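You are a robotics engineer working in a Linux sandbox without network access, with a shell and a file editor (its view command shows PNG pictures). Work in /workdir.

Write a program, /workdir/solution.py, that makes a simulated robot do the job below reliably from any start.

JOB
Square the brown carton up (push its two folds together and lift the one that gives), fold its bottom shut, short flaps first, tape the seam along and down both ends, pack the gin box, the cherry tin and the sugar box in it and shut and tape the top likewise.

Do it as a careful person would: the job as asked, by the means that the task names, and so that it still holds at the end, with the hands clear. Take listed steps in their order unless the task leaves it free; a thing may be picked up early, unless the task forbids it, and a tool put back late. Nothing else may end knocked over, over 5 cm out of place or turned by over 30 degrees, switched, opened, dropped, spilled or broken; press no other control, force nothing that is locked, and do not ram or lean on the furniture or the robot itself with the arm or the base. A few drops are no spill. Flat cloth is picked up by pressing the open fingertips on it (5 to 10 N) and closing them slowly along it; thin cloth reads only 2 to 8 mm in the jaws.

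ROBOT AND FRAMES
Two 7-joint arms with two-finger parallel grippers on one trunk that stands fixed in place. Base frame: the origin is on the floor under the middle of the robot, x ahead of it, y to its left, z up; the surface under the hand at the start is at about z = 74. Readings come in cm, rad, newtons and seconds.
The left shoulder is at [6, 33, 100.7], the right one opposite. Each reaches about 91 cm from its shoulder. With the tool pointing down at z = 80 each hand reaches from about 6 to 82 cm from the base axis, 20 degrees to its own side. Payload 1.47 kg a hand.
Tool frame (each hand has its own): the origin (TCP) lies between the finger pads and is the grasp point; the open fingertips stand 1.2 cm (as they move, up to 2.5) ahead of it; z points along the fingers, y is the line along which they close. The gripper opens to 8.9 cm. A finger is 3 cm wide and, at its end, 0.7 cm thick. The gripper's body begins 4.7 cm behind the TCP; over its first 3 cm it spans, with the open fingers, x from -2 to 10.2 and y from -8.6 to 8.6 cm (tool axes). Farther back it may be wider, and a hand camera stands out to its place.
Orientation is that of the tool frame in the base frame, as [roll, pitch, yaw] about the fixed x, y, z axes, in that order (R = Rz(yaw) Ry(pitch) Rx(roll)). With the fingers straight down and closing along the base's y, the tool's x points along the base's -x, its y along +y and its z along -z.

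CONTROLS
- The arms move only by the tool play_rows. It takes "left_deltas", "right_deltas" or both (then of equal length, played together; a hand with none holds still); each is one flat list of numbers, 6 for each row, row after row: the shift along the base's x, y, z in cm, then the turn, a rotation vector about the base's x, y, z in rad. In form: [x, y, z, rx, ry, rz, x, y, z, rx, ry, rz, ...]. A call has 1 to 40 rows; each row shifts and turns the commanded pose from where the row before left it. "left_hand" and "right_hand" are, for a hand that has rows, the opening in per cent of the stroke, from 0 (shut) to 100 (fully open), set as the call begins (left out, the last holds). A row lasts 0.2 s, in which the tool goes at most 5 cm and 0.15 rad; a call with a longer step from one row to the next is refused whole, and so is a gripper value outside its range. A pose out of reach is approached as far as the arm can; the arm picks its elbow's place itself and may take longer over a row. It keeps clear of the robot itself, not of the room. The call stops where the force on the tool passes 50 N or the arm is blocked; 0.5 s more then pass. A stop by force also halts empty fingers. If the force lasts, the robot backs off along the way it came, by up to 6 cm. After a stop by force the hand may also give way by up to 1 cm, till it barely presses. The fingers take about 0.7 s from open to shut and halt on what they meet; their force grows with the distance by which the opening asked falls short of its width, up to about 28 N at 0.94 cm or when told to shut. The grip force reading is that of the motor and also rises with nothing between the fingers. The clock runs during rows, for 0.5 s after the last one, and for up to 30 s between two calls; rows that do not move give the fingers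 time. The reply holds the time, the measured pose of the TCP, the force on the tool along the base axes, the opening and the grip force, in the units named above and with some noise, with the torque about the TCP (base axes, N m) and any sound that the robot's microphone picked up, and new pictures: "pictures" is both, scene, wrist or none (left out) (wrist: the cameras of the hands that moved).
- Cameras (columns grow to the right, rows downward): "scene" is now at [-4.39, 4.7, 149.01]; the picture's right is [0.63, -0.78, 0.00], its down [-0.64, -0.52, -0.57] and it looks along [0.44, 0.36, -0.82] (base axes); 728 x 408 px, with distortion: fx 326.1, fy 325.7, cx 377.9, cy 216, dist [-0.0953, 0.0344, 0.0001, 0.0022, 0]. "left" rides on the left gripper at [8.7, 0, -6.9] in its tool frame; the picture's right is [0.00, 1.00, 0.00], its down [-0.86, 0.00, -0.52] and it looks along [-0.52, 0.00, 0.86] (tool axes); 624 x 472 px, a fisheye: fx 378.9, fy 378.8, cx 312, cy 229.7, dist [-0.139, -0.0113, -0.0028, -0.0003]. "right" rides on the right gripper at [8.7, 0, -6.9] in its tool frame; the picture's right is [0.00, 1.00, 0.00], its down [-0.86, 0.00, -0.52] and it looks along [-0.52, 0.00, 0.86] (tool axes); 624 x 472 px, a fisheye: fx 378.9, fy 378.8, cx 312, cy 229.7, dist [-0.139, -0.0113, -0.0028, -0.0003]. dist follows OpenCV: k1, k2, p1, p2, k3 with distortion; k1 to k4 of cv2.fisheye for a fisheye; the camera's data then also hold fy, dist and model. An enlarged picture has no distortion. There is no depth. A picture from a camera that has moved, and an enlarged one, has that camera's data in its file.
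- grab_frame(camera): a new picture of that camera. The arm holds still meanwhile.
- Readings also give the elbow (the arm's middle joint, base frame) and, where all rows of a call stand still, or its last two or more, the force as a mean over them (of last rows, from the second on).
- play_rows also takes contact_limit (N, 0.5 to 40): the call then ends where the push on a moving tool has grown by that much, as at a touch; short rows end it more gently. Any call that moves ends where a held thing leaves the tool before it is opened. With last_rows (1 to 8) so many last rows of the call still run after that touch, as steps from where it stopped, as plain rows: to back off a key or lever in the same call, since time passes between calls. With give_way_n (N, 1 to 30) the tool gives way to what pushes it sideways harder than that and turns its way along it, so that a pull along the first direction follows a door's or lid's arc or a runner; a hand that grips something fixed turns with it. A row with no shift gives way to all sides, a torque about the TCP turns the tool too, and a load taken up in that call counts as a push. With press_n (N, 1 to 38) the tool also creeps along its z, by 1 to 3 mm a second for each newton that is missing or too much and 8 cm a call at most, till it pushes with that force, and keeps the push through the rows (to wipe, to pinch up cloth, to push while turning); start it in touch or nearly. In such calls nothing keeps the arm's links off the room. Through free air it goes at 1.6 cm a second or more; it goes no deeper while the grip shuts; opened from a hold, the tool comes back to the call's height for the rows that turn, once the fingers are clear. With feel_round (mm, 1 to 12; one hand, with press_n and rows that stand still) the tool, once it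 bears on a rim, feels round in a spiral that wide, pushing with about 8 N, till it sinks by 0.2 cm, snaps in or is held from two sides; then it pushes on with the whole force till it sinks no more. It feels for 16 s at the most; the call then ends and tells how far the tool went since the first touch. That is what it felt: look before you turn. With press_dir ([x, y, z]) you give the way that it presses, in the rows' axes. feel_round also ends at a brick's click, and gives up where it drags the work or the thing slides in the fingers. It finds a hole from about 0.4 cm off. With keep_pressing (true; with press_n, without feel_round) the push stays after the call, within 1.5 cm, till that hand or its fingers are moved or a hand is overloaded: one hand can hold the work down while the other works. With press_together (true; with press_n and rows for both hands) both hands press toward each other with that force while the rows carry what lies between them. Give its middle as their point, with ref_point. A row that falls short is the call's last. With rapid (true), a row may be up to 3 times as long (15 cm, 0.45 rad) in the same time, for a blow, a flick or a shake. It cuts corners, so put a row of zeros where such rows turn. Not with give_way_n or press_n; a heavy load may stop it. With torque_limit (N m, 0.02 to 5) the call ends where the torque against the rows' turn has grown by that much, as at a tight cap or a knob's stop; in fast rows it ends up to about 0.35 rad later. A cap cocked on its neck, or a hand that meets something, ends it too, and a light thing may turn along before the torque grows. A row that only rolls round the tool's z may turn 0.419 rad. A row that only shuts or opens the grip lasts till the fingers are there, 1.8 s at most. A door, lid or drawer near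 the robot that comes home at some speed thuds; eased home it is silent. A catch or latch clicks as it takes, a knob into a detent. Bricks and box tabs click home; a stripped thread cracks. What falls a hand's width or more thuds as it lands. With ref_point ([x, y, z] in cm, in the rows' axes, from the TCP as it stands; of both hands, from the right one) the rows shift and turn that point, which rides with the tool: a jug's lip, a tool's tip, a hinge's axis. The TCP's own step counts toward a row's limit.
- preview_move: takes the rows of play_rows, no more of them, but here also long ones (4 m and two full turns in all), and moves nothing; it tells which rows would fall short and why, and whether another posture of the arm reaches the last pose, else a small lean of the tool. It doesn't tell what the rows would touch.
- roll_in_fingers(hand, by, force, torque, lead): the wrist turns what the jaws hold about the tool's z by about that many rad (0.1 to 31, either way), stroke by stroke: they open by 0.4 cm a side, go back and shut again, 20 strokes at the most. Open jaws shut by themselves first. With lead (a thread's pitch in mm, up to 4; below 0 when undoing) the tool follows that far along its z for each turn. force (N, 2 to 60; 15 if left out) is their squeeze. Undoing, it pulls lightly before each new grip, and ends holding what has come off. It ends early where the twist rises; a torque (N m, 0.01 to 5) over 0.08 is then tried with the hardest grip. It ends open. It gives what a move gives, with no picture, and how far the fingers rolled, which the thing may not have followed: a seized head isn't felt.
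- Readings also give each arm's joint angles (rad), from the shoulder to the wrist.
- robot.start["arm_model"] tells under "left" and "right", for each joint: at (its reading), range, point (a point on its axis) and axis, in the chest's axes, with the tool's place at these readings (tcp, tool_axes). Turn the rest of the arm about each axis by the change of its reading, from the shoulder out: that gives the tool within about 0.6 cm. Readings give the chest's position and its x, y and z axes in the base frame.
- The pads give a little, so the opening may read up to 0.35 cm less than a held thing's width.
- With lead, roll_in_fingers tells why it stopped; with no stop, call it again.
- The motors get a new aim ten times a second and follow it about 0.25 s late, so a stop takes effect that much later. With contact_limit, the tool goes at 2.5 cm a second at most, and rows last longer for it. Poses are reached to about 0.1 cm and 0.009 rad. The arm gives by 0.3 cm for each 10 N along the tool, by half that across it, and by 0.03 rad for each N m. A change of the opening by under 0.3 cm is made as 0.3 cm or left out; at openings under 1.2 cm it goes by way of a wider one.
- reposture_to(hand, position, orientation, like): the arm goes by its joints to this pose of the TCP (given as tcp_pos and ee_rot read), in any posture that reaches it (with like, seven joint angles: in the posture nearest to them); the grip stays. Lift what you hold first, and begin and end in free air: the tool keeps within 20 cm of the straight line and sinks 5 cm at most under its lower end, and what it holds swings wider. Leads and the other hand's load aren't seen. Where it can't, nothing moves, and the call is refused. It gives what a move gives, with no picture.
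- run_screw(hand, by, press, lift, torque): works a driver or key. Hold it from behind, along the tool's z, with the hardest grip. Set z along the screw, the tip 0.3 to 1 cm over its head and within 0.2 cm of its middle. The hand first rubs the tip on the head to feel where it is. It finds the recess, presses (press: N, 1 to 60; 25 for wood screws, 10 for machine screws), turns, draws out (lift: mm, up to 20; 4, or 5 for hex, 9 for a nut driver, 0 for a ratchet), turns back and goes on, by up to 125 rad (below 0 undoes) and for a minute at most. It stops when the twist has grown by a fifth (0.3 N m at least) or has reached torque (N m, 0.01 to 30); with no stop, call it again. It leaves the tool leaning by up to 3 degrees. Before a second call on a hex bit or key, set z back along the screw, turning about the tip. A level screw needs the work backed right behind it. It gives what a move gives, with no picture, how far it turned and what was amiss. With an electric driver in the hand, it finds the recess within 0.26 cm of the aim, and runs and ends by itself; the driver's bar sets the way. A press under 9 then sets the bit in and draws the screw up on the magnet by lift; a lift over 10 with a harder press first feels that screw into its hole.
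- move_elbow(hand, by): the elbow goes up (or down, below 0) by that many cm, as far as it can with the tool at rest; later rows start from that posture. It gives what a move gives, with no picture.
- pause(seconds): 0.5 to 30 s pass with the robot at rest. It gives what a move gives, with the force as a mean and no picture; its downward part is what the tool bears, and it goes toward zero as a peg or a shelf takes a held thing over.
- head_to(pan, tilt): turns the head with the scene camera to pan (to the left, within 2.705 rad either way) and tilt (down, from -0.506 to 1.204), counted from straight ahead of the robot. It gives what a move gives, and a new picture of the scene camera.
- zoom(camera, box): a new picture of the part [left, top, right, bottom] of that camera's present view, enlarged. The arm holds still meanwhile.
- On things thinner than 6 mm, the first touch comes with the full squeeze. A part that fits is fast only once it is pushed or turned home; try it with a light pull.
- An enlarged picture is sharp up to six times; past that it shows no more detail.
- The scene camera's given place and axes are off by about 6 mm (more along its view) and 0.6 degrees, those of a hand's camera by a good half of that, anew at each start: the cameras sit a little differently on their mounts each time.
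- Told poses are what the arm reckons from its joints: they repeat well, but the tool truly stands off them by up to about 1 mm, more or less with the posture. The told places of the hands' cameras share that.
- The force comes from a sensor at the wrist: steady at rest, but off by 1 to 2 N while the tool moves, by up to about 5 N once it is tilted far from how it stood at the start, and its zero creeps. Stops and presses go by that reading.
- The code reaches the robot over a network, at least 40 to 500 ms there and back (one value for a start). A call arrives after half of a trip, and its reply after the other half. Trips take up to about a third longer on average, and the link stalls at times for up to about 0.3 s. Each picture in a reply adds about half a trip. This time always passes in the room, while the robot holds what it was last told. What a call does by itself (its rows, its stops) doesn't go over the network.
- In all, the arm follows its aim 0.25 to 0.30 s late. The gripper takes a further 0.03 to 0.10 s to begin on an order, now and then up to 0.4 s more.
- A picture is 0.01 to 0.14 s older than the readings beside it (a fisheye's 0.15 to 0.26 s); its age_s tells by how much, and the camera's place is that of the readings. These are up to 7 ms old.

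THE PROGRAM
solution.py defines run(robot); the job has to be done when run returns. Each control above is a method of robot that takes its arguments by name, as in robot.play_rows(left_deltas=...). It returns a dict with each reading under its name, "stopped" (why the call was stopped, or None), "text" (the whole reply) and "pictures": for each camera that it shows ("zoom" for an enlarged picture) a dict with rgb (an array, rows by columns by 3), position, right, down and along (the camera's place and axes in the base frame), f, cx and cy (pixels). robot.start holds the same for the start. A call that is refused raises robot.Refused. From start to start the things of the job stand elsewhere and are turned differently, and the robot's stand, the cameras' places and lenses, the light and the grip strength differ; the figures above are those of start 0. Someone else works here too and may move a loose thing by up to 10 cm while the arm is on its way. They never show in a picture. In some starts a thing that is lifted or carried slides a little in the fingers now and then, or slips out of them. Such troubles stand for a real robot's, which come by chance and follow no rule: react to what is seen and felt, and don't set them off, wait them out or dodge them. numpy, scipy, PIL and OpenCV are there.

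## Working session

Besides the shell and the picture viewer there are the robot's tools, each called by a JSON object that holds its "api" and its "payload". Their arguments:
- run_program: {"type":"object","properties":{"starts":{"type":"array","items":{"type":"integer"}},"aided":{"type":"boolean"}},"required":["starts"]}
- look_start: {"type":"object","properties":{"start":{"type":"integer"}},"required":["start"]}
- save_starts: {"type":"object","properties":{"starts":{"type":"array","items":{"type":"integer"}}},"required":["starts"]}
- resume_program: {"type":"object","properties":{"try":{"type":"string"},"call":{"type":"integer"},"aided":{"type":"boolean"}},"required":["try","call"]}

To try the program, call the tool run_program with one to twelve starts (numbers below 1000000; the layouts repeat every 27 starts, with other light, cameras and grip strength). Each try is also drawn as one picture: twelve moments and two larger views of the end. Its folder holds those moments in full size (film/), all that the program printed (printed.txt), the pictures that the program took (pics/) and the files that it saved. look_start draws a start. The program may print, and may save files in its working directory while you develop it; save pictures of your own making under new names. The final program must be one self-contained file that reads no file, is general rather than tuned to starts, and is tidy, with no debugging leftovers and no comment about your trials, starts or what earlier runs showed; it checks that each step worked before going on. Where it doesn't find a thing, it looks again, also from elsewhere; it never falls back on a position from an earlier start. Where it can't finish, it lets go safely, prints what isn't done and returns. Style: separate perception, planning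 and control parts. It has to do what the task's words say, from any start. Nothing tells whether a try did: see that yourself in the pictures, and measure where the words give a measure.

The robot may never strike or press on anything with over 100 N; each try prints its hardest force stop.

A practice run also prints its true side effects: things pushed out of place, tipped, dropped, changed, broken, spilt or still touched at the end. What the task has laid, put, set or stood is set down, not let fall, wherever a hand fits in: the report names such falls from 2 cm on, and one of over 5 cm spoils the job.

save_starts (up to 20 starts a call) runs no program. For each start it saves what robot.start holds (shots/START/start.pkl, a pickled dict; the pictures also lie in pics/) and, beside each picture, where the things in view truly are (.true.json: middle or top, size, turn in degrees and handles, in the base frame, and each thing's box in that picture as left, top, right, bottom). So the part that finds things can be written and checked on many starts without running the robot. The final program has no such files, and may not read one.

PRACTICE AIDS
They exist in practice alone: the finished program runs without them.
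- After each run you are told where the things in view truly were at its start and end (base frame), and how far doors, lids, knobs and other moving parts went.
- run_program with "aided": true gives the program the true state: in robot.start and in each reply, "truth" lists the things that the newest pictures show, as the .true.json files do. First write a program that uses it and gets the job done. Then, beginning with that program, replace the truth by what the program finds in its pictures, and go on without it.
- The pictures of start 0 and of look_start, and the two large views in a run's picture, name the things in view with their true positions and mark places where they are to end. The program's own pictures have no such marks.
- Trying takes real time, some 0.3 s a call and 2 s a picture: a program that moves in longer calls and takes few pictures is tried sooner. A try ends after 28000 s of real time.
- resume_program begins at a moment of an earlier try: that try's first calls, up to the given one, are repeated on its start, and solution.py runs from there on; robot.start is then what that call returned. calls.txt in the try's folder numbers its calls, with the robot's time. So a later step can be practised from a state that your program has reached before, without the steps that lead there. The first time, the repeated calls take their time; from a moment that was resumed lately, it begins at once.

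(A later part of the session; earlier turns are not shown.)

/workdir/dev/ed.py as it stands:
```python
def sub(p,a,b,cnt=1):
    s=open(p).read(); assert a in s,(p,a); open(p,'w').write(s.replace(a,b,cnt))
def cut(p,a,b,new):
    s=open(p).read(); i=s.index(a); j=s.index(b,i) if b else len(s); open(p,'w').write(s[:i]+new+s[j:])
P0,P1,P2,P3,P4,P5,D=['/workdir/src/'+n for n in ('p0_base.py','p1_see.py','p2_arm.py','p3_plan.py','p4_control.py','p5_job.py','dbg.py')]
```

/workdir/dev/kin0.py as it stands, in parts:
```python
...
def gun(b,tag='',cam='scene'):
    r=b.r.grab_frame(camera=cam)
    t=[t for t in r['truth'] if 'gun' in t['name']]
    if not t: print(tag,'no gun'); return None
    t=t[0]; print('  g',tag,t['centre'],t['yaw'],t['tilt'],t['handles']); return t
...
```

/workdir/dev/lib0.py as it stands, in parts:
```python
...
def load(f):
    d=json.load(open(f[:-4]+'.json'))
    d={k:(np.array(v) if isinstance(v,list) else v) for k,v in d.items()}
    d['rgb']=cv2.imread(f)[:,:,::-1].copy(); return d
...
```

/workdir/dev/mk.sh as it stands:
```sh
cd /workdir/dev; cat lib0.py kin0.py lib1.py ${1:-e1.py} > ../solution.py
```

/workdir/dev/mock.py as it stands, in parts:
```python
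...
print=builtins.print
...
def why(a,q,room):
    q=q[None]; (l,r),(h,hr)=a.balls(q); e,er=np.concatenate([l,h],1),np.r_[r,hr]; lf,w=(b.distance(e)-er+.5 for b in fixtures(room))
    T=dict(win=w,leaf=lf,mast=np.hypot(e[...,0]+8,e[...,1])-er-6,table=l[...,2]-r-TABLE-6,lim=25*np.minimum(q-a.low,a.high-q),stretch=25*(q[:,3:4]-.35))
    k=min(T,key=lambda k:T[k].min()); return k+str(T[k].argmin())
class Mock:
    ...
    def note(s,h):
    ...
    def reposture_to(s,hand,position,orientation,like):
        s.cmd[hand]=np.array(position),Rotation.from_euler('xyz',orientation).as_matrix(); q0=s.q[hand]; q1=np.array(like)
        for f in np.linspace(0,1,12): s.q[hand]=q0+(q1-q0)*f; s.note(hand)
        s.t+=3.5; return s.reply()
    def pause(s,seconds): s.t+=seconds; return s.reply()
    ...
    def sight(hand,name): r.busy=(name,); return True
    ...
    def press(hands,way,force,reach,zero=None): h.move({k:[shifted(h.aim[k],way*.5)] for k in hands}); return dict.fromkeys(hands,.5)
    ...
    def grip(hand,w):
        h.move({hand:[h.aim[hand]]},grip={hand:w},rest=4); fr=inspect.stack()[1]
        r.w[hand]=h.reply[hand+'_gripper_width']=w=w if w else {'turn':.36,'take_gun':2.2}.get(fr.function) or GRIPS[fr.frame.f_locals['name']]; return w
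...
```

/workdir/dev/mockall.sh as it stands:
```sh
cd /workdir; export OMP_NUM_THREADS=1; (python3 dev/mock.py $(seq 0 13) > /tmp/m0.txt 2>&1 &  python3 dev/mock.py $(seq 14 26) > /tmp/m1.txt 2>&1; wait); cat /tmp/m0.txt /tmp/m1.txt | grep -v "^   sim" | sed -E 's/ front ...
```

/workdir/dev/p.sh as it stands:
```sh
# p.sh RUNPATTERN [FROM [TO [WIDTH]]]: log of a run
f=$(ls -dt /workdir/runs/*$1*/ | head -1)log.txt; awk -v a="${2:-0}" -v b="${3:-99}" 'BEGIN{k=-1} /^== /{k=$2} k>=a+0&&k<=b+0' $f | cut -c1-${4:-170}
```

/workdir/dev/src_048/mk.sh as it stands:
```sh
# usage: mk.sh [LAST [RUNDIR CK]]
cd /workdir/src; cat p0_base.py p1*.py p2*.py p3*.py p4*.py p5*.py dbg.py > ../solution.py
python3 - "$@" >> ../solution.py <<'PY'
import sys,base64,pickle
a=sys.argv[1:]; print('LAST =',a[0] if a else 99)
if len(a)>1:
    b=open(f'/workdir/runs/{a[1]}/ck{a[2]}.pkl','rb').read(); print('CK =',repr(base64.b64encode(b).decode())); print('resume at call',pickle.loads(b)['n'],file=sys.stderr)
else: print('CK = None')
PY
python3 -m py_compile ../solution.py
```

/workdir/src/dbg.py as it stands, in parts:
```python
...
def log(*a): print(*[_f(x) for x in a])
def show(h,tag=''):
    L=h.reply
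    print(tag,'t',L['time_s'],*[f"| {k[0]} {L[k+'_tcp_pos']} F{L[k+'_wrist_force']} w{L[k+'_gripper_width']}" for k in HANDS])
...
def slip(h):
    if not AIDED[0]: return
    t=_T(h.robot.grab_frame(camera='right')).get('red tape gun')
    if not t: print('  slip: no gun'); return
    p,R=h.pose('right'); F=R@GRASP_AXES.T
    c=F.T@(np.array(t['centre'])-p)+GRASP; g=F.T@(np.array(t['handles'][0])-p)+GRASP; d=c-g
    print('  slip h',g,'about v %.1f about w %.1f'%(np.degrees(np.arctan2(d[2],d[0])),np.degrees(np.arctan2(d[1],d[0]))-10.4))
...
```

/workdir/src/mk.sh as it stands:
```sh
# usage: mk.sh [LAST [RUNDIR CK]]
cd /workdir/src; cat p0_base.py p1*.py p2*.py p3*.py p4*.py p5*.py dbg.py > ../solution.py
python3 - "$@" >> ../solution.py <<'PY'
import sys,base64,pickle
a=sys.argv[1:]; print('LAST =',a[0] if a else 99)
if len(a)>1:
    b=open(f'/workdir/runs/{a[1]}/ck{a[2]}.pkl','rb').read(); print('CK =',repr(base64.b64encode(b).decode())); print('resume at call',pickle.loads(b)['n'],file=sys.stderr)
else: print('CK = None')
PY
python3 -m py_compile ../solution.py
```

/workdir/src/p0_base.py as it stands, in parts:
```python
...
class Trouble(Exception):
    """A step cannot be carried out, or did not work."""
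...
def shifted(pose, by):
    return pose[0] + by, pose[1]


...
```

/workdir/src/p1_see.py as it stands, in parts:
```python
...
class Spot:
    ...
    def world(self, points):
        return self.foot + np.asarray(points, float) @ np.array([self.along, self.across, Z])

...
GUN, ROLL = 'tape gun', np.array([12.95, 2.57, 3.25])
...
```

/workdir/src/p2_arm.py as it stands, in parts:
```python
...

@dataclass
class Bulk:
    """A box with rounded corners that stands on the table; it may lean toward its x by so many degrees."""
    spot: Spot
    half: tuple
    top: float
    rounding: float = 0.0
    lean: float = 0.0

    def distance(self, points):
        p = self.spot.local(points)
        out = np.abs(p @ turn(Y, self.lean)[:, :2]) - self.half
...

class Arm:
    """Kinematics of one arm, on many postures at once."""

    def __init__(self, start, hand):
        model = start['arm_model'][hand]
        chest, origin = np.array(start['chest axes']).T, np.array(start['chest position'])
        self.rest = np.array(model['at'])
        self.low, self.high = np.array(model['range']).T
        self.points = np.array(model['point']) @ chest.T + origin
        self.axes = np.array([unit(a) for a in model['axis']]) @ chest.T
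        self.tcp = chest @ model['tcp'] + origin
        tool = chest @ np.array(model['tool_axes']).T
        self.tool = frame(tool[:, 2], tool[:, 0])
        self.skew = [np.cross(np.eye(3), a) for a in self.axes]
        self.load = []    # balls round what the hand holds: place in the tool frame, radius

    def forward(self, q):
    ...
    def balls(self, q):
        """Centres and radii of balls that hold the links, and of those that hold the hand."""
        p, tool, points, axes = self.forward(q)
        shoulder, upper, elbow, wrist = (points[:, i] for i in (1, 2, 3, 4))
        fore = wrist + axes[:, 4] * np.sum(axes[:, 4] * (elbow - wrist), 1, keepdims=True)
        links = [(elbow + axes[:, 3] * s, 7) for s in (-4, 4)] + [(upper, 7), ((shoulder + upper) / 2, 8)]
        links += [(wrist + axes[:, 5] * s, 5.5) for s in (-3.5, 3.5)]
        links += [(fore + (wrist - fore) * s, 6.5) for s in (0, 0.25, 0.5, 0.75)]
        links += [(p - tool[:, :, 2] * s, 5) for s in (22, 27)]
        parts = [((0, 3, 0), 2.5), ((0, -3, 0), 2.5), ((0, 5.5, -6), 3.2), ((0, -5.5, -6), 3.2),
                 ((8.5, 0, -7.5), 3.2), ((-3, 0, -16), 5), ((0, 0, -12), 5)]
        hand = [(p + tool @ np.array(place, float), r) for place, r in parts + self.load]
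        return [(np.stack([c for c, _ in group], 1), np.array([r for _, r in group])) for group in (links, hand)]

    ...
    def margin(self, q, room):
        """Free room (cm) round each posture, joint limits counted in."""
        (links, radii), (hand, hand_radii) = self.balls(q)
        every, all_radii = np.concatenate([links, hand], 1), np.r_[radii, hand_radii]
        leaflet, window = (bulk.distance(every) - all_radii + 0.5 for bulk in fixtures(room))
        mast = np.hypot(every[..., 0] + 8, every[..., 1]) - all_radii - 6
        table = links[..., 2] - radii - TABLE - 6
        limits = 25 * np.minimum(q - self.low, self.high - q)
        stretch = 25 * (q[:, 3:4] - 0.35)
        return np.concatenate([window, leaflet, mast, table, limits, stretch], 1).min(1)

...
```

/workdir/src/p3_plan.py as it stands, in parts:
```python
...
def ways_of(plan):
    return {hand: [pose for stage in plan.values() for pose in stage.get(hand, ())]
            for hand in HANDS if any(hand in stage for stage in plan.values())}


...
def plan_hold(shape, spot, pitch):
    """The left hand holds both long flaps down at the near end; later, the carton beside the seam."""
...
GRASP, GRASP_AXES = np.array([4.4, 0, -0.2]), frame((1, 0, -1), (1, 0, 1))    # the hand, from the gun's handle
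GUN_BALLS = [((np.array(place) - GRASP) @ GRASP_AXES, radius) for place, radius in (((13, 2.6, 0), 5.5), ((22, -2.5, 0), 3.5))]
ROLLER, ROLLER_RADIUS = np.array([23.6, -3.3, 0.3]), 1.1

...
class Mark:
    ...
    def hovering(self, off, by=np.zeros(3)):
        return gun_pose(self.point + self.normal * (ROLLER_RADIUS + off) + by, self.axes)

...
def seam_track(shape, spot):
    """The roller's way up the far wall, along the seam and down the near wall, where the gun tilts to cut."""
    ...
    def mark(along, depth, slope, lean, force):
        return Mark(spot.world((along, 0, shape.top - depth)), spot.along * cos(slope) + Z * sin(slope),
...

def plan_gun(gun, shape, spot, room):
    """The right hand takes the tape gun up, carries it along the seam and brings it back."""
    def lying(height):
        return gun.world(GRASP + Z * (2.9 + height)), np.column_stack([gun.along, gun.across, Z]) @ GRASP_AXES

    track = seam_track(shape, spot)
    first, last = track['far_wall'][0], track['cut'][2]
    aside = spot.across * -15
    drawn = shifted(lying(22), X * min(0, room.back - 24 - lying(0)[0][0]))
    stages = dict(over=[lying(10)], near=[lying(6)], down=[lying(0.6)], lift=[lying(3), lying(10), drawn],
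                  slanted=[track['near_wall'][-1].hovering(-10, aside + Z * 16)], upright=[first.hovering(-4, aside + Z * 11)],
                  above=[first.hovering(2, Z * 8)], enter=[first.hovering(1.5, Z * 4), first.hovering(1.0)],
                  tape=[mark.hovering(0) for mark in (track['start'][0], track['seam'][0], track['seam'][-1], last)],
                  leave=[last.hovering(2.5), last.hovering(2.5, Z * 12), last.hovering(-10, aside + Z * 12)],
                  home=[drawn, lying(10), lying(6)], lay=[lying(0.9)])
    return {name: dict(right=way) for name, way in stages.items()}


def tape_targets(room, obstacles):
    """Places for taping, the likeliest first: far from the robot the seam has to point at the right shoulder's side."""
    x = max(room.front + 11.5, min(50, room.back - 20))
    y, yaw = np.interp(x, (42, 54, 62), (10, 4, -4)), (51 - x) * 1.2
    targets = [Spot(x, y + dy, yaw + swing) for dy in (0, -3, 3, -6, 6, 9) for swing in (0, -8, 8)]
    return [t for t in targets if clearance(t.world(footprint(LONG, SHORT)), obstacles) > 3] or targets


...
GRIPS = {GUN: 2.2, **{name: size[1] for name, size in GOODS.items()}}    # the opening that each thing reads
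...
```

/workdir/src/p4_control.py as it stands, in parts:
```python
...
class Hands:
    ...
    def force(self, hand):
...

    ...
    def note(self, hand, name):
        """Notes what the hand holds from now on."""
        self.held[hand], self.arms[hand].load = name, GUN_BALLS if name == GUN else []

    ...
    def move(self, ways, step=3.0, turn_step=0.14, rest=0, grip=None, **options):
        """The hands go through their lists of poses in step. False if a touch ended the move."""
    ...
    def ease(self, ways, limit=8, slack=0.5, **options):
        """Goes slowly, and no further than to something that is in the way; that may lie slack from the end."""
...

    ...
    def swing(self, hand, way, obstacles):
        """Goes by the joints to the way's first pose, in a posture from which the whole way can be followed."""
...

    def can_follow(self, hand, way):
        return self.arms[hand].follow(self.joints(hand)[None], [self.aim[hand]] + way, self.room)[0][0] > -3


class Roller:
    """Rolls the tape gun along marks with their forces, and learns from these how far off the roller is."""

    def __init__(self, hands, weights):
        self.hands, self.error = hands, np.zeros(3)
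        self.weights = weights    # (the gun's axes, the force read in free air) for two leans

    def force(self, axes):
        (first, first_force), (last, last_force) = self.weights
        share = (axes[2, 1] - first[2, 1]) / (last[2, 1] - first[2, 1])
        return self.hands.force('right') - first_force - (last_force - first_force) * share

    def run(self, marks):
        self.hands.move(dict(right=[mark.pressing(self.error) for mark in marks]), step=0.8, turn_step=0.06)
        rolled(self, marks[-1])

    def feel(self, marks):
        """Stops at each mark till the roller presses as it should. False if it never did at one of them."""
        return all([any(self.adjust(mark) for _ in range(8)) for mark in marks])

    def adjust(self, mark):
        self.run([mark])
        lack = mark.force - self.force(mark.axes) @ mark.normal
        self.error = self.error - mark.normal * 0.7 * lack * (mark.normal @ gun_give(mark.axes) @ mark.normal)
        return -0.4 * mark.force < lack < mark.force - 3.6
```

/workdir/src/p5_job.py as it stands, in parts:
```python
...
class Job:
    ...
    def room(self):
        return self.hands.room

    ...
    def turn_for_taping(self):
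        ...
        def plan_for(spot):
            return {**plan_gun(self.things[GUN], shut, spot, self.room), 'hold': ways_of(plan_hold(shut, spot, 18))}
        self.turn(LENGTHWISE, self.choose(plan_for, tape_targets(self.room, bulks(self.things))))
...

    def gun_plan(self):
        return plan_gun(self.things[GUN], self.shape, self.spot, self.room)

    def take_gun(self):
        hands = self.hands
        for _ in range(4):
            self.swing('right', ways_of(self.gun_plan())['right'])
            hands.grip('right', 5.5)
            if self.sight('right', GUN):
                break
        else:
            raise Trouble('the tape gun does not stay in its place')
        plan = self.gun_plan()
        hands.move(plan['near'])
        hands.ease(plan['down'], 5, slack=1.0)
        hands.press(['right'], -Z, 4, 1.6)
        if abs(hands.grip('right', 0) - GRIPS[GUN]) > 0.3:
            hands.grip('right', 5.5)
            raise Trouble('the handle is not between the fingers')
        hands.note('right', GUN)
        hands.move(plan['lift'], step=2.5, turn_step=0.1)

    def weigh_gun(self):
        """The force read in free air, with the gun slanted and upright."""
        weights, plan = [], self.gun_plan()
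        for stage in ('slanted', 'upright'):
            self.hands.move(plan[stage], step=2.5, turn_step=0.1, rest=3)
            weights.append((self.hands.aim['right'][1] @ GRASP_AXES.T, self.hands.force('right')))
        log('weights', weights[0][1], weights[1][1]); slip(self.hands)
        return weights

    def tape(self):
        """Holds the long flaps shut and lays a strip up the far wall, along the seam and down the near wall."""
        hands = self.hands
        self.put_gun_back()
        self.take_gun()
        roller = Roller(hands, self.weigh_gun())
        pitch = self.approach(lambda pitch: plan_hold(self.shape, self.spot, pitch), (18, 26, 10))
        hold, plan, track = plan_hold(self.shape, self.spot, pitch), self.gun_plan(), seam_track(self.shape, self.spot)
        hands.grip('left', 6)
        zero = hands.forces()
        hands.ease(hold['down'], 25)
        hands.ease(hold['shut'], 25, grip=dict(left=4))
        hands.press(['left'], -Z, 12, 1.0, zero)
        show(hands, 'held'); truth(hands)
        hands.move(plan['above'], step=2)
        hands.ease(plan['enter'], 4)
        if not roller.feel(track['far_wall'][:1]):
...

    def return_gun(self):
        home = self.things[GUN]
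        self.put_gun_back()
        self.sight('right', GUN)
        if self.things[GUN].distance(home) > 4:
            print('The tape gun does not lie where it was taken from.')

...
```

```bash
cd /workdir; python3 - <<'E'
exec(open('/workdir/dev/ed.py').read())
sub(P2,"class Arm:",'''@dataclass
class Load:
    """What a hand holds, in its tool frame: balls round it (place, radius), and the side that may not point down."""
    balls: list
    top: np.ndarray


LIGHT_LOAD = Load([], -Z)


class Arm:''')
sub(P2,"        self.load = []    # balls round what the hand holds: place in the tool frame, radius\n","        self.load = LIGHT_LOAD\n")
sub(P2,"parts + self.load]","parts + self.load.balls]")
sub(P2,"""        return np.concatenate([window, leaflet, mast, table, limits, stretch], 1).min(1)""","""        upset = 25 * (self.forward(q)[1][:, 2:] @ self.load.top + 0.25)
        return np.concatenate([window, leaflet, mast, table, limits, stretch, upset], 1).min(1)""")
sub(P3,"GUN_BALLS = [((np.array(place) - GRASP) @ GRASP_AXES, radius) for place, radius in (((13, 2.6, 0), 5.5), ((22, -2.5, 0), 3.5))]\n",
"GUN_LOAD = Load([(((13, 2.6, 0) - GRASP) @ GRASP_AXES, 5.5), (((22, -2.5, 0) - GRASP) @ GRASP_AXES, 3.5)], Z @ GRASP_AXES)\n")
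sub(P4,"GUN_BALLS if name == GUN else []","GUN_LOAD if name == GUN else LIGHT_LOAD")
cut(P4,"    def can_follow(","class Roller","\n")
cut(P3,"def plan_gun(","def tape_targets(",'''def plan_gun(gun, room):
    """The right hand takes the tape gun up, or lays it down."""
    def stage(*heights):
        axes = np.column_stack([gun.along, gun.across, Z]) @ GRASP_AXES
        return dict(right=[(gun.world(GRASP + Z * (2.9 + height)), axes) for height in heights])
    high = shifted(stage(22)['right'][0], X * min(0, room.back - 20 - gun.world(GRASP)[0]))
    return dict(over=dict(right=[high] + stage(10)['right']), near=stage(6), down=stage(0.7),
                up=dict(right=stage(3, 10)['right'] + [high]))


def plan_tape(shape, spot):
    """The right hand carries the tape gun over the carton, from beside it and back to there."""
    track = seam_track(shape, spot)
    first, last, aside = track['far_wall'][0], track['cut'][2], spot.across * -15
    stages = dict(slanted=[track['near_wall'][-1].hovering(-14, aside + Z * 14)],
                  upright=[first.hovering(-4, aside + Z * 11)],
                  above=[first.hovering(2, Z * 8)], enter=[first.hovering(1.5, Z * 4), first.hovering(1.0)],
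                  tape=[mark.hovering(0) for mark in (track['start'][0], *track['seam'][::3], track['near_wall'][-1], last)],
                  leave=[last.hovering(2.5), last.hovering(2.5, Z * 11), last.hovering(-10, aside + Z * 12)])
    return {name: dict(right=way) for name, way in stages.items()}


''')
sub(P5,"{**plan_gun(self.things[GUN], shut, spot, self.room), 'hold'","{**plan_tape(shut, spot), 'hold'")
cut(P5,"    def gun_plan(self):","    def tape(self):",'''    def take_gun(self):
        hands = self.hands
        for _ in range(4):
            plan = plan_gun(self.things[GUN], self.room)
            self.swing('right', ways_of(plan)['right'][1:])
            hands.grip('right', 5.5)
            if self.sight('right', GUN):
                break
        else:
            raise Trouble('the tape gun does not stay in its place')
        plan = plan_gun(self.things[GUN], self.room)
        hands.move(plan['near'])
        hands.ease(plan['down'], 5, slack=1.0)
        hands.press(['right'], -Z, 4, 1.6)
        if abs(hands.grip('right', 0) - GRIPS[GUN]) > 0.3:
            hands.grip('right', 5.5)
            raise Trouble('the handle is not between the fingers')
        hands.note('right', GUN)
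        hands.move(plan['up'], step=2.5)

    def ready_gun(self):
        """Brings the gun beside the carton; gives the force read in free air, with it slanted and upright."""
        weights, plan = [], plan_tape(self.shape, self.spot)
        self.swing('right', ways_of(plan)['right'])
        for stage in ('slanted', 'upright'):
            self.hands.move(plan[stage], step=2.5, turn_step=0.1, rest=3)
            weights.append((self.hands.aim['right'][1] @ GRASP_AXES.T, self.hands.force('right')))
        log('weights', weights[0][1], weights[1][1]); slip(self.hands)
        return weights

''')
sub(P5,"self.weigh_gun()","self.ready_gun()")
sub(P5,"        hold, plan, track = plan_hold(self.shape, self.spot, pitch), self.gun_plan(), seam_track(self.shape, self.spot)\n","        hold, plan = plan_hold(self.shape, self.spot, pitch), plan_tape(self.shape, self.spot)\n        track = seam_track(self.shape, self.spot)\n")
cut(P5,"        plan = self.gun_plan()\n        if not hands.can_follow","    def return_gun",'''        plan = plan_gun(self.things[GUN], self.room)
        self.swing('right', ways_of(plan)['right'])
        hands.move({'right': plan['over']['right'] + plan['near']['right']}, step=2.5)
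        slip(hands)
        if hands.move(plan['down'], contact_limit=4):
            hands.press(['right'], -Z, 4, 2)
        show(hands, 'laid')
        hands.grip('right', 5.5)
        hands.note('right', None)
        hands.move({'right': plan['over']['right'][1:]})

''')
sub('dev/mock.py',"stretch=25*(q[:,3:4]-.35))","stretch=25*(q[:,3:4]-.35),upset=25*(a.forward(q)[1][:,2:]@a.load.top+.25))")
sub('dev/mock.py',"q0=s.q[hand]; q1=np.array(like)\n","q0=s.q[hand]; q1=np.array(like)\n        if s.job.hands.held[hand]==GUN and '-g' in sys.argv: print('   gun',q0.round(1),q1.round(1))\n")
E
sh src/mk.sh; sh dev/mockall.sh | sed -E 's/\[drag[^]]*\]//g' | grep -v -E '^[0-9]+: *$'; OMP_NUM_THREADS=1 python3 dev/mock.py 1 15 18 -g | grep gun
```

```text
2:  [18 tape (50.0 6.0 1.2) jump=0.4]
4: [18 tape (50.0 6.0 1.2) jump=0.4]
5: [2 stand_up (47.8 1.8 0.0) jump=0.5] [18 tape (50.2 5.9 0.9) jump=0.5]
6: [2 stand_up (46.0 -0.8 0.0) jump=0.4] [8 tip_on_end (48.0 3.2 0.0) jump=0.5] [9 tip_upright (46.0 3.2 0.0) jump=0.4] [13 turn_for_folding (46.0 -0.8 0.0) l=-0.2 mast6/repo]
11: [3 fold_short_flaps (47.0 6.8 0.0) r=0.0 lim5/play] [18 tape (50.0 6.0 1.2) jump=0.4]
14: [2 stand_up (55.8 5.2 0.0) jump=0.4]
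15: [0 survey (64.1 9.1 -18.9) l=-2.3 mast2/repo] 
17:  [18 tape (50.0 6.0 1.2) jump=0.4]
18:  [10 pack gin box (45.4 16.5 0.0) fix=-0.4 l=-1.0 win17/play]
19: [9 tip_upright (53.5 3.0 0.0) r=0.0 lim5/play]
24: [2 stand_up (46.0 6.8 0.0) jump=0.5]
   gun [ 1.4  0.1 -1.1  2.   2.7 -0.4 -2.4] [ 0.4 -0.9  0.1  2.6  1.1  0.5  1. ]
   gun [ 0.6 -0.9 -0.1  2.6  0.7  0.6  1.4] [ 0.2 -0.2 -0.2  2.5 -0.9  0.1  1. ]
   gun [ 1.2  0.  -0.9  2.1  2.5 -0.4 -2.3] [ 1.  -0.9 -0.3  2.9  0.5  0.   1.3]
   gun [ 0.5 -0.8  0.   2.8  1.   0.5  1.1] [ 0.2 -0.2 -0.2  2.5 -0.9  0.1  1. ]
   gun [-0.2  0.1  0.2  2.1 -0.8  0.1  0.8] [-0.2 -0.9  0.6  2.6  1.4  0.6  1. ]
   gun [ 0.1 -0.8  0.3  2.5  0.9  0.5  1.4] [ 0.   0.1  0.   2.2 -0.7  0.1  0.7]
   gun [-0.3  0.1  0.3  2.1 -0.8  0.1  0.8] [ 0.9 -0.7 -0.4  2.8  0.7 -0.   1.2]
   gun [ 1.8 -1.  -0.8  2.3  1.9 -0.7 -0.2] [ 0.   0.1  0.   2.2 -0.7  0.1  0.7]
   gun [ 0.  -0.5  0.7  2.6 -0.6  0.6  1.5] [ 0.5 -0.9  0.1  2.7  1.   0.6  1. ]
   gun [ 0.7 -0.9 -0.1  2.6  0.6  0.6  1.4] [ 0.5 -0.4  0.3  2.5 -0.9  0.8  1.7]
   gun [ 0.7 -0.4  0.1  2.5 -0.9  0.9  1.8] [ 1.1 -1.  -0.6  2.9 -0.3  0.1  1.8]
   gun [ 1.1 -1.  -0.6  2.9 -0.1  0.3  1.9] [ 0.2 -0.5  0.6  2.6 -0.7  0.7  1.6]
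```

```bash
cd /workdir; sh src/mk.sh
```

```text
(no output)
```

{"api": "run_program", "payload": {"starts": [18,8,22,1], "aided": true}}

```text
start 18: the program ran to its end; ended at 198 s after 117 calls; force stops 0; side effects: none; picture: runs/049_start18/film.png
truly, at the start (base frame, cm): brown carton middle [37.8, 24.4, 74.2], turned -92.0 degrees; gin box middle [58.6, 54.4, 75.7], turned 1.0 degrees; brown carton inside top [33.4, 24.6, 82.3], turned -92.0 degrees; cherry tin middle [39.1, 51.5, 76.0], turned -19.0 degrees; sugar box middle [28.7, 46.4, 75.7], turned 6.0 degrees; brown carton left bottom flap middle [29.3, 28.8, 74.8], turned to 0.0 degrees (shut 90.0, open 0.0); brown carton left wall middle [38.0, 28.4, 74.8], turned to 2.0 degrees (shut 90.0, open 0.0); brown carton left top flap middle [46.7, 28.0, 74.8], turned to 0.0 degrees (shut 90.0, open 0.0); brown carton front bottom flap middle [28.7, 24.8, 74.2], turned to 0.0 degrees (shut 90.0, open 0.0); brown carton back wall middle [37.2, 8.4, 75.1], turned to 178.0 degrees (shut 90.0, open 0.0); brown carton back top flap middle [46.3, 8.0, 75.1], turned to 0.0 degrees (shut 90.0, open 0.0); brown carton back bottom flap middle [28.0, 8.8, 75.1], turned to 0.0 degrees (shut 90.0, open 0.0); brown carton front top flap middle [46.9, 24.0, 74.2], turned to 0.0 degrees (shut 90.0, open 0.0); red tape gun middle [47.4, -10.4, 76.9], turned -19.0 degrees; leaflet middle [75.3, 16.8, 87.3], turned -89.0 degrees
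truly, at the end (base frame, cm): brown carton middle [44.2, 26.0, 74.2], turned -90.0 degrees; gin box middle [58.6, 54.4, 75.7], turned 1.0 degrees; brown carton inside top [39.7, 26.0, 82.3], turned -90.0 degrees; cherry tin middle [39.1, 51.5, 76.0], turned -19.0 degrees; sugar box middle [28.7, 46.4, 75.7], turned 6.0 degrees; brown carton left wall middle [44.2, 30.9, 78.1], turned to 26.3 degrees (shut 90.0, open 0.0); brown carton left top flap middle [52.9, 31.0, 78.1], turned to 0.0 degrees (shut 90.0, open 0.0); brown carton left bottom flap middle [35.4, 30.9, 78.1], turned to 0.0 degrees (shut 90.0, open 0.0); brown carton back wall middle [44.3, 11.7, 81.7], turned to 153.7 degrees (shut 90.0, open 0.0); brown carton back top flap middle [53.4, 11.7, 81.7], turned to 0.0 degrees (shut 90.0, open 0.0); brown carton right wall middle [44.3, 6.7, 77.7], turned to 26.3 degrees (shut 90.0, open 0.0); brown carton back bottom flap middle [35.1, 11.6, 81.7], turned to 0.0 degrees (shut 90.0, open 0.0); brown carton right top flap middle [53.0, 6.8, 77.7], turned to -0.0 degrees (shut 90.0, open 0.0); brown carton front top flap middle [53.3, 26.0, 74.2], turned to 0.2 degrees (shut 90.0, open 0.0); brown carton right bottom flap middle [35.5, 6.7, 77.7], turned to -0.0 degrees (shut 90.0, open 0.0); brown carton front bottom flap middle [35.0, 25.9, 74.2], turned to 0.1 degrees (shut 90.0, open 0.0)
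truly, parts that move: brown carton left bottom flap turns from 90 (shut) to 0 (open) degrees: 0 at the start, 0 to 0 on the way, 0 at the end; brown carton left wall turns from 90 (shut) to 0 (open) degrees: 2 at the start, 2 to 89.9 on the way, 26.3 at the end; brown carton left top flap turns from 90 (shut) to 0 (open) degrees: 0 at the start, 0 to 0 on the way, 0 at the end; brown carton front bottom flap turns from 90 (shut) to 0 (open) degrees: 0 at the start, 0 to 0.2 on the way, 0.1 at the end; brown carton back wall turns from 90 (shut) to 0 (open) degrees: 178 at the start, 90.1 to 178 on the way, 153.7 at the end; brown carton back top flap turns from 90 (shut) to 0 (open) degrees: 0 at the start, 0 to 0 on the way, 0 at the end; brown carton back bottom flap turns from 90 (shut) to 0 (open) degrees: 0 at the start, 0 to 0 on the way, 0 at the end; brown carton front top flap turns from 90 (shut) to 0 (open) degrees: 0 at the start, 0 to 0.2 on the way, 0.2 at the end
Beginning a step anew: the carton has stayed as it was.
Beginning a step anew: the carton was moved.
Beginning a step anew: something is in the way of a hand.
FAILED in 1 square
END after 1 square call 117 real 283

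start 8: the program ran to its end; ended at 281 s after 132 calls; force stops 0; side effects: none; picture: runs/049_start8/film.png
truly, at the start (base frame, cm): brown carton middle [60.0, 9.6, 74.2], turned -77.0 degrees; gin box middle [80.4, 40.0, 75.7], turned -167.0 degrees; brown carton inside top [55.7, 8.6, 82.3], turned -77.0 degrees; cherry tin middle [60.0, 41.6, 76.0], turned -78.0 degrees; sugar box middle [55.6, 29.9, 75.7], turned -20.0 degrees; brown carton back bottom flap middle [54.8, -8.1, 75.1], turned to 0.0 degrees (shut 90.0, open 0.0); brown carton back wall middle [63.7, -6.0, 75.1], turned to 178.0 degrees (shut 90.0, open 0.0); brown carton front bottom flap middle [51.1, 7.5, 74.2], turned to 0.0 degrees (shut 90.0, open 0.0); brown carton left bottom flap middle [50.6, 11.5, 74.8], turned to 0.0 degrees (shut 90.0, open 0.0); brown carton left wall middle [59.1, 13.5, 74.8], turned to 2.0 degrees (shut 90.0, open 0.0); brown carton back top flap middle [72.5, -3.9, 75.1], turned to 0.0 degrees (shut 90.0, open 0.0); red tape gun middle [67.2, -24.7, 76.9], turned -9.0 degrees; brown carton front top flap middle [68.9, 11.7, 74.2], turned to 0.0 degrees (shut 90.0, open 0.0); brown carton left top flap middle [67.6, 15.5, 74.8], turned to 0.0 degrees (shut 90.0, open 0.0)
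truly, at the end (base frame, cm): brown carton middle [47.2, 0.9, 86.7], turned -89.0 degrees; gin box middle [80.4, 40.0, 75.7], turned -167.0 degrees; cherry tin middle [60.0, 41.6, 76.0], turned -78.0 degrees; sugar box middle [55.6, 29.9, 75.7], turned -20.0 degrees; brown carton left bottom flap middle [55.0, 12.8, 95.7], turned to -0.0 degrees (shut 90.0, open 0.0); brown carton right bottom flap middle [55.3, -11.6, 95.7], turned to 0.0 degrees (shut 90.0, open 0.0); brown carton front bottom flap middle [46.9, 0.9, 95.9], turned to 0.2 degrees (shut 90.0, open 0.0)
truly, parts that move: brown carton back bottom flap turns from 90 (shut) to 0 (open) degrees: 0 at the start, 0 to 0 on the way, -0 at the end; brown carton back wall turns from 90 (shut) to 0 (open) degrees: 178 at the start, 45 to 178 on the way, 92.8 at the end; brown carton front bottom flap turns from 90 (shut) to 0 (open) degrees: 0 at the start, 0 to 0.2 on the way, 0.2 at the end; brown carton left bottom flap turns from 90 (shut) to 0 (open) degrees: 0 at the start, 0 to 0 on the way, -0 at the end; brown carton left wall turns from 90 (shut) to 0 (open) degrees: 2 at the start, 2 to 135 on the way, 87.2 at the end; brown carton back top flap turns from 90 (shut) to 0 (open) degrees: 0 at the start, 0 to 2.8 on the way, 1.4 at the end; brown carton front top flap turns from 90 (shut) to 0 (open) degrees: 0 at the start, -1.3 to 0 on the way, -1.3 at the end; brown carton left top flap turns from 90 (shut) to 0 (open) degrees: 0 at the start, 0 to 0.4 on the way, 0.4 at the end
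Beginning a step anew: a move did not get to its end: stopped in row 3 (left hand): the held thing left the tool; the commanded pose is now the measured one.
Beginning a step anew: the carton does not stay in its place.
Beginning a step anew: the carton does not stay in its place.
FAILED in 2 stand_up
END after 2 stand_up call 132 real 373

start 22: the program ran to its end; ended at 379 s after 213 calls; force stops 0; side effects: kit taper is still touched; picture: runs/049_start22/film.png
truly, at the start (base frame, cm): gin box middle [81.8, 39.1, 75.7], turned 148.0 degrees; brown carton inside top [60.3, 8.8, 82.3], turned -113.0 degrees; cherry tin middle [69.3, 29.3, 76.0], turned -41.0 degrees; sugar box middle [57.8, 37.4, 75.7], turned 75.0 degrees; brown carton back bottom flap middle [49.9, -4.2, 75.1], turned to 0.0 degrees (shut 90.0, open 0.0); brown carton right bottom flap middle [48.7, -8.1, 74.5], turned to -0.0 degrees (shut 90.0, open 0.0); brown carton back wall middle [58.3, -7.7, 75.1], turned to 178.0 degrees (shut 90.0, open 0.0); brown carton front bottom flap middle [56.0, 10.5, 74.2], turned to 0.0 degrees (shut 90.0, open 0.0); brown carton left bottom flap middle [57.9, 14.1, 74.8], turned to 0.0 degrees (shut 90.0, open 0.0); brown carton back top flap middle [66.8, -11.2, 75.1], turned to 0.0 degrees (shut 90.0, open 0.0); brown carton left wall middle [66.0, 10.8, 74.8], turned to 2.0 degrees (shut 90.0, open 0.0); brown carton front top flap middle [72.9, 3.6, 74.2], turned to 0.0 degrees (shut 90.0, open 0.0); brown carton left top flap middle [74.1, 7.4, 74.8], turned to 0.0 degrees (shut 90.0, open 0.0); red tape gun middle [72.5, -25.6, 76.9], turned 15.0 degrees
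truly, at the end (base frame, cm): brown carton middle [53.4, -4.3, 87.1], turned -4.0 degrees; gin box middle [81.8, 39.1, 75.7], turned 148.0 degrees; brown carton inside top [53.9, 3.9, 91.6], turned -4.0 degrees; cherry tin middle [69.3, 29.3, 76.0], turned -41.0 degrees; sugar box middle [57.8, 37.4, 75.7], turned 75.0 degrees; red tape gun middle [62.7, -25.8, 98.6], turned 16.0 degrees; brown carton front bottom flap middle [53.5, -1.3, 94.9], turned to 48.1 degrees (shut 90.0, open 0.0); brown carton front top flap middle [53.4, -4.3, 78.0], turned to 0.3 degrees (shut 90.0, open 0.0); brown carton right bottom flap middle [62.3, 3.5, 91.8], turned to 89.8 degrees (shut 90.0, open 0.0); brown carton right wall middle [66.4, 3.1, 87.1], turned to 87.6 degrees (shut 90.0, open 0.0); bar caddy middle [72.4, -51.5, 76.9], turned -90.0 degrees; brown carton left bottom flap middle [46.1, 4.2, 91.9], turned to 88.7 degrees (shut 90.0, open 0.0); brown carton back bottom flap middle [54.8, 9.0, 94.9], turned to 48.0 degrees (shut 90.0, open 0.0); brown carton right top flap middle [66.4, 3.1, 78.4], turned to -0.0 degrees (shut 90.0, open 0.0); brown carton left wall middle [42.0, 4.6, 87.1], turned to 87.6 degrees (shut 90.0, open 0.0); brown carton left top flap middle [42.0, 4.6, 78.4], turned to 0.0 degrees (shut 90.0, open 0.0)
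truly, parts that move: brown carton back bottom flap turns from 90 (shut) to 0 (open) degrees: 0 at the start, 0 to 90.3 on the way, 48 at the end; brown carton right bottom flap turns from 90 (shut) to 0 (open) degrees: -0 at the start, -0 to 151.9 on the way, 89.8 at the end; brown carton back wall turns from 90 (shut) to 0 (open) degrees: 178 at the start, 45 to 178 on the way, 92.4 at the end; brown carton front bottom flap turns from 90 (shut) to 0 (open) degrees: 0 at the start, 0 to 90.3 on the way, 48.1 at the end; brown carton left bottom flap turns from 90 (shut) to 0 (open) degrees: 0 at the start, 0 to 149.5 on the way, 88.7 at the end; brown carton back top flap turns from 90 (shut) to 0 (open) degrees: 0 at the start, 0 to 1 on the way, 0.9 at the end; brown carton left wall turns from 90 (shut) to 0 (open) degrees: 2 at the start, 2 to 135 on the way, 87.6 at the end; brown carton front top flap turns from 90 (shut) to 0 (open) degrees: 0 at the start, 0 to 0.6 on the way, 0.3 at the end
Beginning a step anew: a move was refused: it found no way there; nothing moved.
Beginning a step anew: a move was refused: it found no way there; nothing moved.
Beginning a step anew: a move was refused: it found no way there; nothing moved.
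FAILED in 6 tape
END after 6 tape call 213 real 531

start 1: the program ran to its end; ended at 242 s after 123 calls; force stops 0; side effects: none; picture: runs/049_start1/film.png
truly, at the start (base frame, cm): gin box middle [70.4, 43.6, 75.7], turned -52.0 degrees; brown carton inside top [53.3, 11.3, 82.3], turned -90.0 degrees; cherry tin middle [77.1, 29.9, 76.0], turned -77.0 degrees; sugar box middle [48.4, 37.8, 75.7], turned -109.0 degrees; brown carton back wall middle [57.8, -4.7, 75.1], turned to 178.0 degrees (shut 90.0, open 0.0); brown carton back bottom flap middle [48.6, -4.7, 75.1], turned to 0.0 degrees (shut 90.0, open 0.0); brown carton back top flap middle [66.9, -4.7, 75.1], turned to 0.0 degrees (shut 90.0, open 0.0); brown carton front bottom flap middle [48.6, 11.3, 74.2], turned to 0.0 degrees (shut 90.0, open 0.0); brown carton left wall middle [57.7, 15.3, 74.8], turned to 2.0 degrees (shut 90.0, open 0.0); brown carton left bottom flap middle [49.0, 15.3, 74.8], turned to 0.0 degrees (shut 90.0, open 0.0); brown carton front top flap middle [66.9, 11.3, 74.2], turned to 0.0 degrees (shut 90.0, open 0.0); brown carton left top flap middle [66.5, 15.3, 74.8], turned to 0.0 degrees (shut 90.0, open 0.0); red tape gun middle [61.9, -24.2, 76.9], turned 0.0 degrees
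truly, at the end (base frame, cm): brown carton middle [51.0, 8.1, 74.2], turned -89.0 degrees; gin box middle [70.4, 43.6, 75.7], turned -52.0 degrees; brown carton inside top [46.6, 8.0, 82.3], turned -89.0 degrees; cherry tin middle [77.1, 29.9, 76.0], turned -77.0 degrees; sugar box middle [48.4, 37.8, 75.7], turned -109.0 degrees
truly, parts that move: brown carton back wall turns from 90 (shut) to 0 (open) degrees: 178 at the start, 96.1 to 178 on the way, 153.7 at the end; brown carton back bottom flap turns from 90 (shut) to 0 (open) degrees: 0 at the start, 0 to 0 on the way, 0 at the end; brown carton back top flap turns from 90 (shut) to 0 (open) degrees: 0 at the start, 0 to 0 on the way, 0 at the end; brown carton front bottom flap turns from 90 (shut) to 0 (open) degrees: 0 at the start, 0 to 0.3 on the way, 0.3 at the end; brown carton left wall turns from 90 (shut) to 0 (open) degrees: 2 at the start, 2 to 83.9 on the way, 26.3 at the end; brown carton left bottom flap turns from 90 (shut) to 0 (open) degrees: 0 at the start, 0 to 0 on the way, 0 at the end; brown carton front top flap turns from 90 (shut) to 0 (open) degrees: 0 at the start, 0 to 0 on the way, 0 at the end; brown carton left top flap turns from 90 (shut) to 0 (open) degrees: 0 at the start, 0 to 0 on the way, 0 at the end
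Beginning a step anew: the carton has stayed as it was.
Beginning a step anew: the carton does not stay in its place.
Beginning a step anew: the carton does not stay in its place.
FAILED in 1 square
END after 1 square call 123 real 311
```

```bash
cd /workdir; sh dev/p.sh 049_start18 0 1 150 | grep -v "^  [a-z]" | head -32 | sed -E 's/ w0.0//g'; echo; sh dev/p.sh 049_start1/../049_start1 1 1 150 | head -0; sed -n '/^== 1/,/Beginning/p' runs/049_start1/log.txt | cut -c1-150| sed -E 's/ w0.0//g'
```

```text
== 0 survey call 0 t 0.0
sightings 15
room 18.75 59.0 (66.1 16.8 1.0) fix [-0.16 -0.05  0.49 -0.   -0.   -0.01] [-0.05 -0.03 -0.21  0.   -0.    0.  ] [-0.    0.1   0.03 -0.   -0.   -0.  ]
carton (37.7 16.3 -2.1) -> (37.7 16.3 -2.1) 0  lW=2 
== 1 square call 23 t 37.5
flat (37.7 16.3 -2.1) (44.4 21.3 -2.1)
choose [7.6]
carton (37.7 16.3 -2.1) -> (37.8 16.2 -2.1) 0.98  bW=178 lW=2 rW=2 
drag t 53.0 | l [37.96, 31.86, 77.34] F[-2.2, -1.5, 6.1] | r [36.84, 3.22, 77.74] F[-3.0, -2.0, 8.5]
drag t 54.0 | l [39.57, 33.11, 77.35] F[-1.9, -1.7, 6.1] | r [38.48, 4.55, 77.76] F[-2.7, -2.3, 8.9]
drag t 55.0 | l [41.27, 34.38, 77.36] F[-1.7, -1.7, 5.3] | r [40.17, 5.82, 77.77] F[-2.6, -2.1, 8.5]
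drag t 56.1 | l [42.89, 35.68, 77.35] F[-2.2, -2.0, 6.1] | r [41.81, 7.09, 77.75] F[-2.3, -0.8, 7.7]
carton (44.4 21.3 -2.1) -> (44.2 21.3 -2.3) 0.98  bW=178 lW=2 rW=2 
flat (44.2 21.3 -2.3) (44.2 21.3 -2.3)
choose [4.4]
carton (44.2 21.3 -2.3) -> (44.2 21.2 -2.1) 0.97  bW=178 lW=2 rW=2 
push t 68.8 | l [45.06, 42.17, 77.1] F[-0.6, 28.2, 4.8] | r [43.7, 0.33, 76.57] F[-4.1, -28.3, 8.0]
lift t 73.4 | l [44.95, 39.77, 76.71] F[0.0, 17.9, 0.0] | r [43.9, 1.83, 86.93] F[-0.6, -13.8, 9.6]
bend t 82.8 | l [44.8, 38.69, 92.51] F[0.3, 0.5, 0.0] | r [44.11, 19.37, 87.07] F[0.2, 0.3, 0.3]
confirm (42.4 15.3 -16.5) 0.58 0.75 1.23
Beginning a step anew: the carton has stayed as it was.
Traceback (most recent call last):
  File "solution.py", line 1479, in square
    self.confirm(Carton(LYING, OPEN, OPEN), squared_spot(self.spot))
    ~~~~~~~~~~~~^^^^^^^^^^^^^^^^^^^^^^^^^^^^^^^^^^^^^^^^^^^^^^^^^^^^
  File "solution.py", line 1354, in confirm
    raise Trouble('the carton has stayed as it was')
<run_path>.Trouble: the carton has stayed as it was

TROUBLE t 92.9 | l [44.8, 38.69, 92.51] F[0.3, 0.5, 0.1] | r [43.44, 1.05, 99.15] F[0.2, 0.4, 0.1]
  # TROUBLE bW=158 lW=22 rW=22 | ([44.0, 26.7, 74.2], -92.0, 0)
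flat (44.2 21.2 -2.1) (44.2 21.2 -2.1)

== 1 square call 23 t 44.3
flat (57.8 3.1 0.7) (51.3 3.1 0.7)
choose [7.89]
carton (57.8 3.1 0.7) -> (57.9 3.1 0.7) 0.99 err 0.22 -0.12 yaw 0.7 bW=178 lW=2 rW=2 
drag t 65.8 | l [54.26, 17.49, 77.43] F[1.7, 0.7, 4.2] | r [54.64, -11.27, 77.73] F[1.7, -0.1, 4.4]
drag t 68.3 | l [52.69, 17.49, 77.43] F[1.9, 0.4, 5.5] | r [52.98, -11.27, 77.72] F[2.0, -0.5, 4.9]
drag t 69.7 | l [50.97, 17.5, 77.43] F[1.6, 0.4, 5.0] | r [51.32, -11.27, 77.72] F[1.7, -0.1, 5.0]
drag t 71.1 | l [49.36, 17.47, 77.4] F[2.1, 0.5, 6.1] | r [49.67, -11.27, 77.72] F[2.3, -0.4, 5.2]
carton (51.3 3.1 0.7) -> (51.5 3.1 0.8) 0.99 err 0.17 -0.08 yaw 0.8 bW=178 lW=2 rW=2 
flat (51.5 3.1 0.8) (51.5 3.1 0.8)
choose [6.59]
carton (51.5 3.1 0.8) -> (51.4 3.1 0.8) 0.98 err 0.12 -0.11 yaw 0.8 bW=178 lW=2 rW=2 
push t 87.1 | l [51.26, 24.19, 76.62] F[-2.2, 25.3, 4.7] | r [51.82, -17.81, 76.91] F[-1.3, -24.6, 5.1]
lift t 92.0 | l [51.34, 21.82, 76.74] F[-1.0, 17.1, 4.4] | r [51.91, -16.4, 87.02] F[0.5, -12.8, 7.2]
bend t 102.3 | l [51.1, 20.57, 92.52] F[-0.1, 0.0, -0.1] | r [51.42, 1.3, 87.07] F[0.1, 0.2, 0.0]
confirm (42.9 0.3 -43.1) 0.67 0.68 1.05
Beginning a step anew: the carton has stayed as it was.
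```

```bash
cd /workdir; sed -n '/^== 1/,$p' runs/049_start8/log.txt | grep -v -E "^    |File|Traceback|^$" | cut -c1-150| sed -E 's/ w0.0//g' | head -34
```

```text
== 1 square call 23 t 40.5
flat (61.9 1.7 14.6) (55.0 1.7 8.7)
choose [6.03]
carton (61.9 1.7 14.6) -> (62.0 1.7 14.2) 0.99 err 0.13 0.03 yaw 1.2 bW=178 lW=2 rW=2 
drag t 59.4 | l [55.25, 15.27, 77.34] F[0.9, 1.5, 5.7] | r [61.66, -12.79, 77.72] F[2.3, 0.3, 4.2]
drag t 61.5 | l [53.88, 15.36, 77.32] F[2.0, 0.8, 4.5] | r [59.74, -12.82, 77.72] F[2.3, -0.9, 5.6]
drag t 63.7 | l [52.45, 15.49, 77.33] F[1.3, 0.4, 3.5] | r [57.6, -12.84, 77.7] F[2.5, 0.1, 6.2]
drag t 65.8 | l [51.14, 15.52, 77.31] F[2.0, 1.6, 6.2] | r [55.58, -12.89, 77.71] F[2.8, -0.4, 6.0]
carton (55.0 1.7 8.7) -> (55.0 1.6 8.9) 0.97 err -0.08 0.01 yaw 0.9 bW=178 lW=2 rW=2 
flat (55.0 1.6 8.9) (55.0 1.6 8.9)
choose [7.27]
carton (55.0 1.6 8.9) -> (55.0 1.6 9.3) 0.99 err -0.16 -0.01 yaw 1.3 bW=178 lW=2 rW=2 
push t 78.9 | l [51.79, 22.35, 76.62] F[-7.8, 25.1, 8.4] | r [58.46, -19.2, 76.91] F[3.6, -24.0, 3.4]
lift t 83.5 | l [52.19, 20.08, 76.65] F[-3.3, 17.4, 5.3] | r [58.35, -17.79, 86.96] F[1.5, -11.8, 7.1]
bend t 93.4 | l [52.13, 18.83, 92.53] F[-0.5, 1.0, -0.2] | r [55.4, -0.31, 87.71] F[-1.0, -4.2, 11.4]
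confirm (54.5 1.5 10.4) 0.96 0.62 0.82
== 2 stand_up call 57 t 103.8
choose [ -5.56  -2.83  -1.91 -23.04   2.05]
carton (54.5 1.5 10.4) -> (54.6 1.3 9.5) 0.98 err -0.27 0.14 z82.4 yaw 0.7 bW=89 lW=91 rW=91 
clamp t 119.5 | l [51.22, 15.54, 83.45] F[-0.6, 7.0, 1.5] w5.04 | r [56.16, -13.29, 83.53] F[1.1, -6.6, 1.0] w4.96
lower t 126.0 | l [57.1, 14.89, 88.24] F[-2.1, 10.3, 5.3] w4.8 | r [57.28, -14.39, 88.12] F[-0.2, -10.1, 0.1] w4.99
STOP stopped in row 3 (left hand): the held thing left the tool; the commanded pose is now the measured one
at t 127.4 | l [57.05, 15.92, 88.08] F[-1.0, 0.2, 1.3] w4.99 | r [57.05, -15.4, 88.17] F[0.0, -0.2, 0.4] w4.96
Beginning a step anew: a move did not get to its end: stopped in row 3 (left hand): the held thing left the tool; the commanded pose is now the measur
<run_path>.Trouble: a move did not get to its end: stopped in row 3 (left hand): the held thing left the tool; the commanded pose is now the measured 
TROUBLE t 127.4 | l [57.05, 15.92, 88.08] F[-1.0, 0.2, 1.3] w4.99 | r [57.05, -15.4, 88.17] F[0.0, -0.2, 0.4] w4.96
  # TROUBLE bT=2 bW=90 lW=90 rW=90 | ([47.7, 0.2, 86.7], -90.0, 89)
swing left -2.51 [-1.3  -1.19  0.37  2.12  0.41  2.15 -1.18] 1
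choose [ -7.05  -2.76   0.1  -22.52   2.92]
carton (54.6 1.3 9.5) -> (60.9 0.2 0.3) 0.75 err 5.02 0.01 z86.9 yaw 0.3 bT=2 bW=90 lW=90 rW=90 
choose [3.44]
swing left 0.94 [-0.58 -1.    0.23  2.17  0.21  1.95 -0.63] 1
carton (60.9 0.2 0.3) -> (61.1 0.2 0.1) 0.73   
choose [4.28]
```

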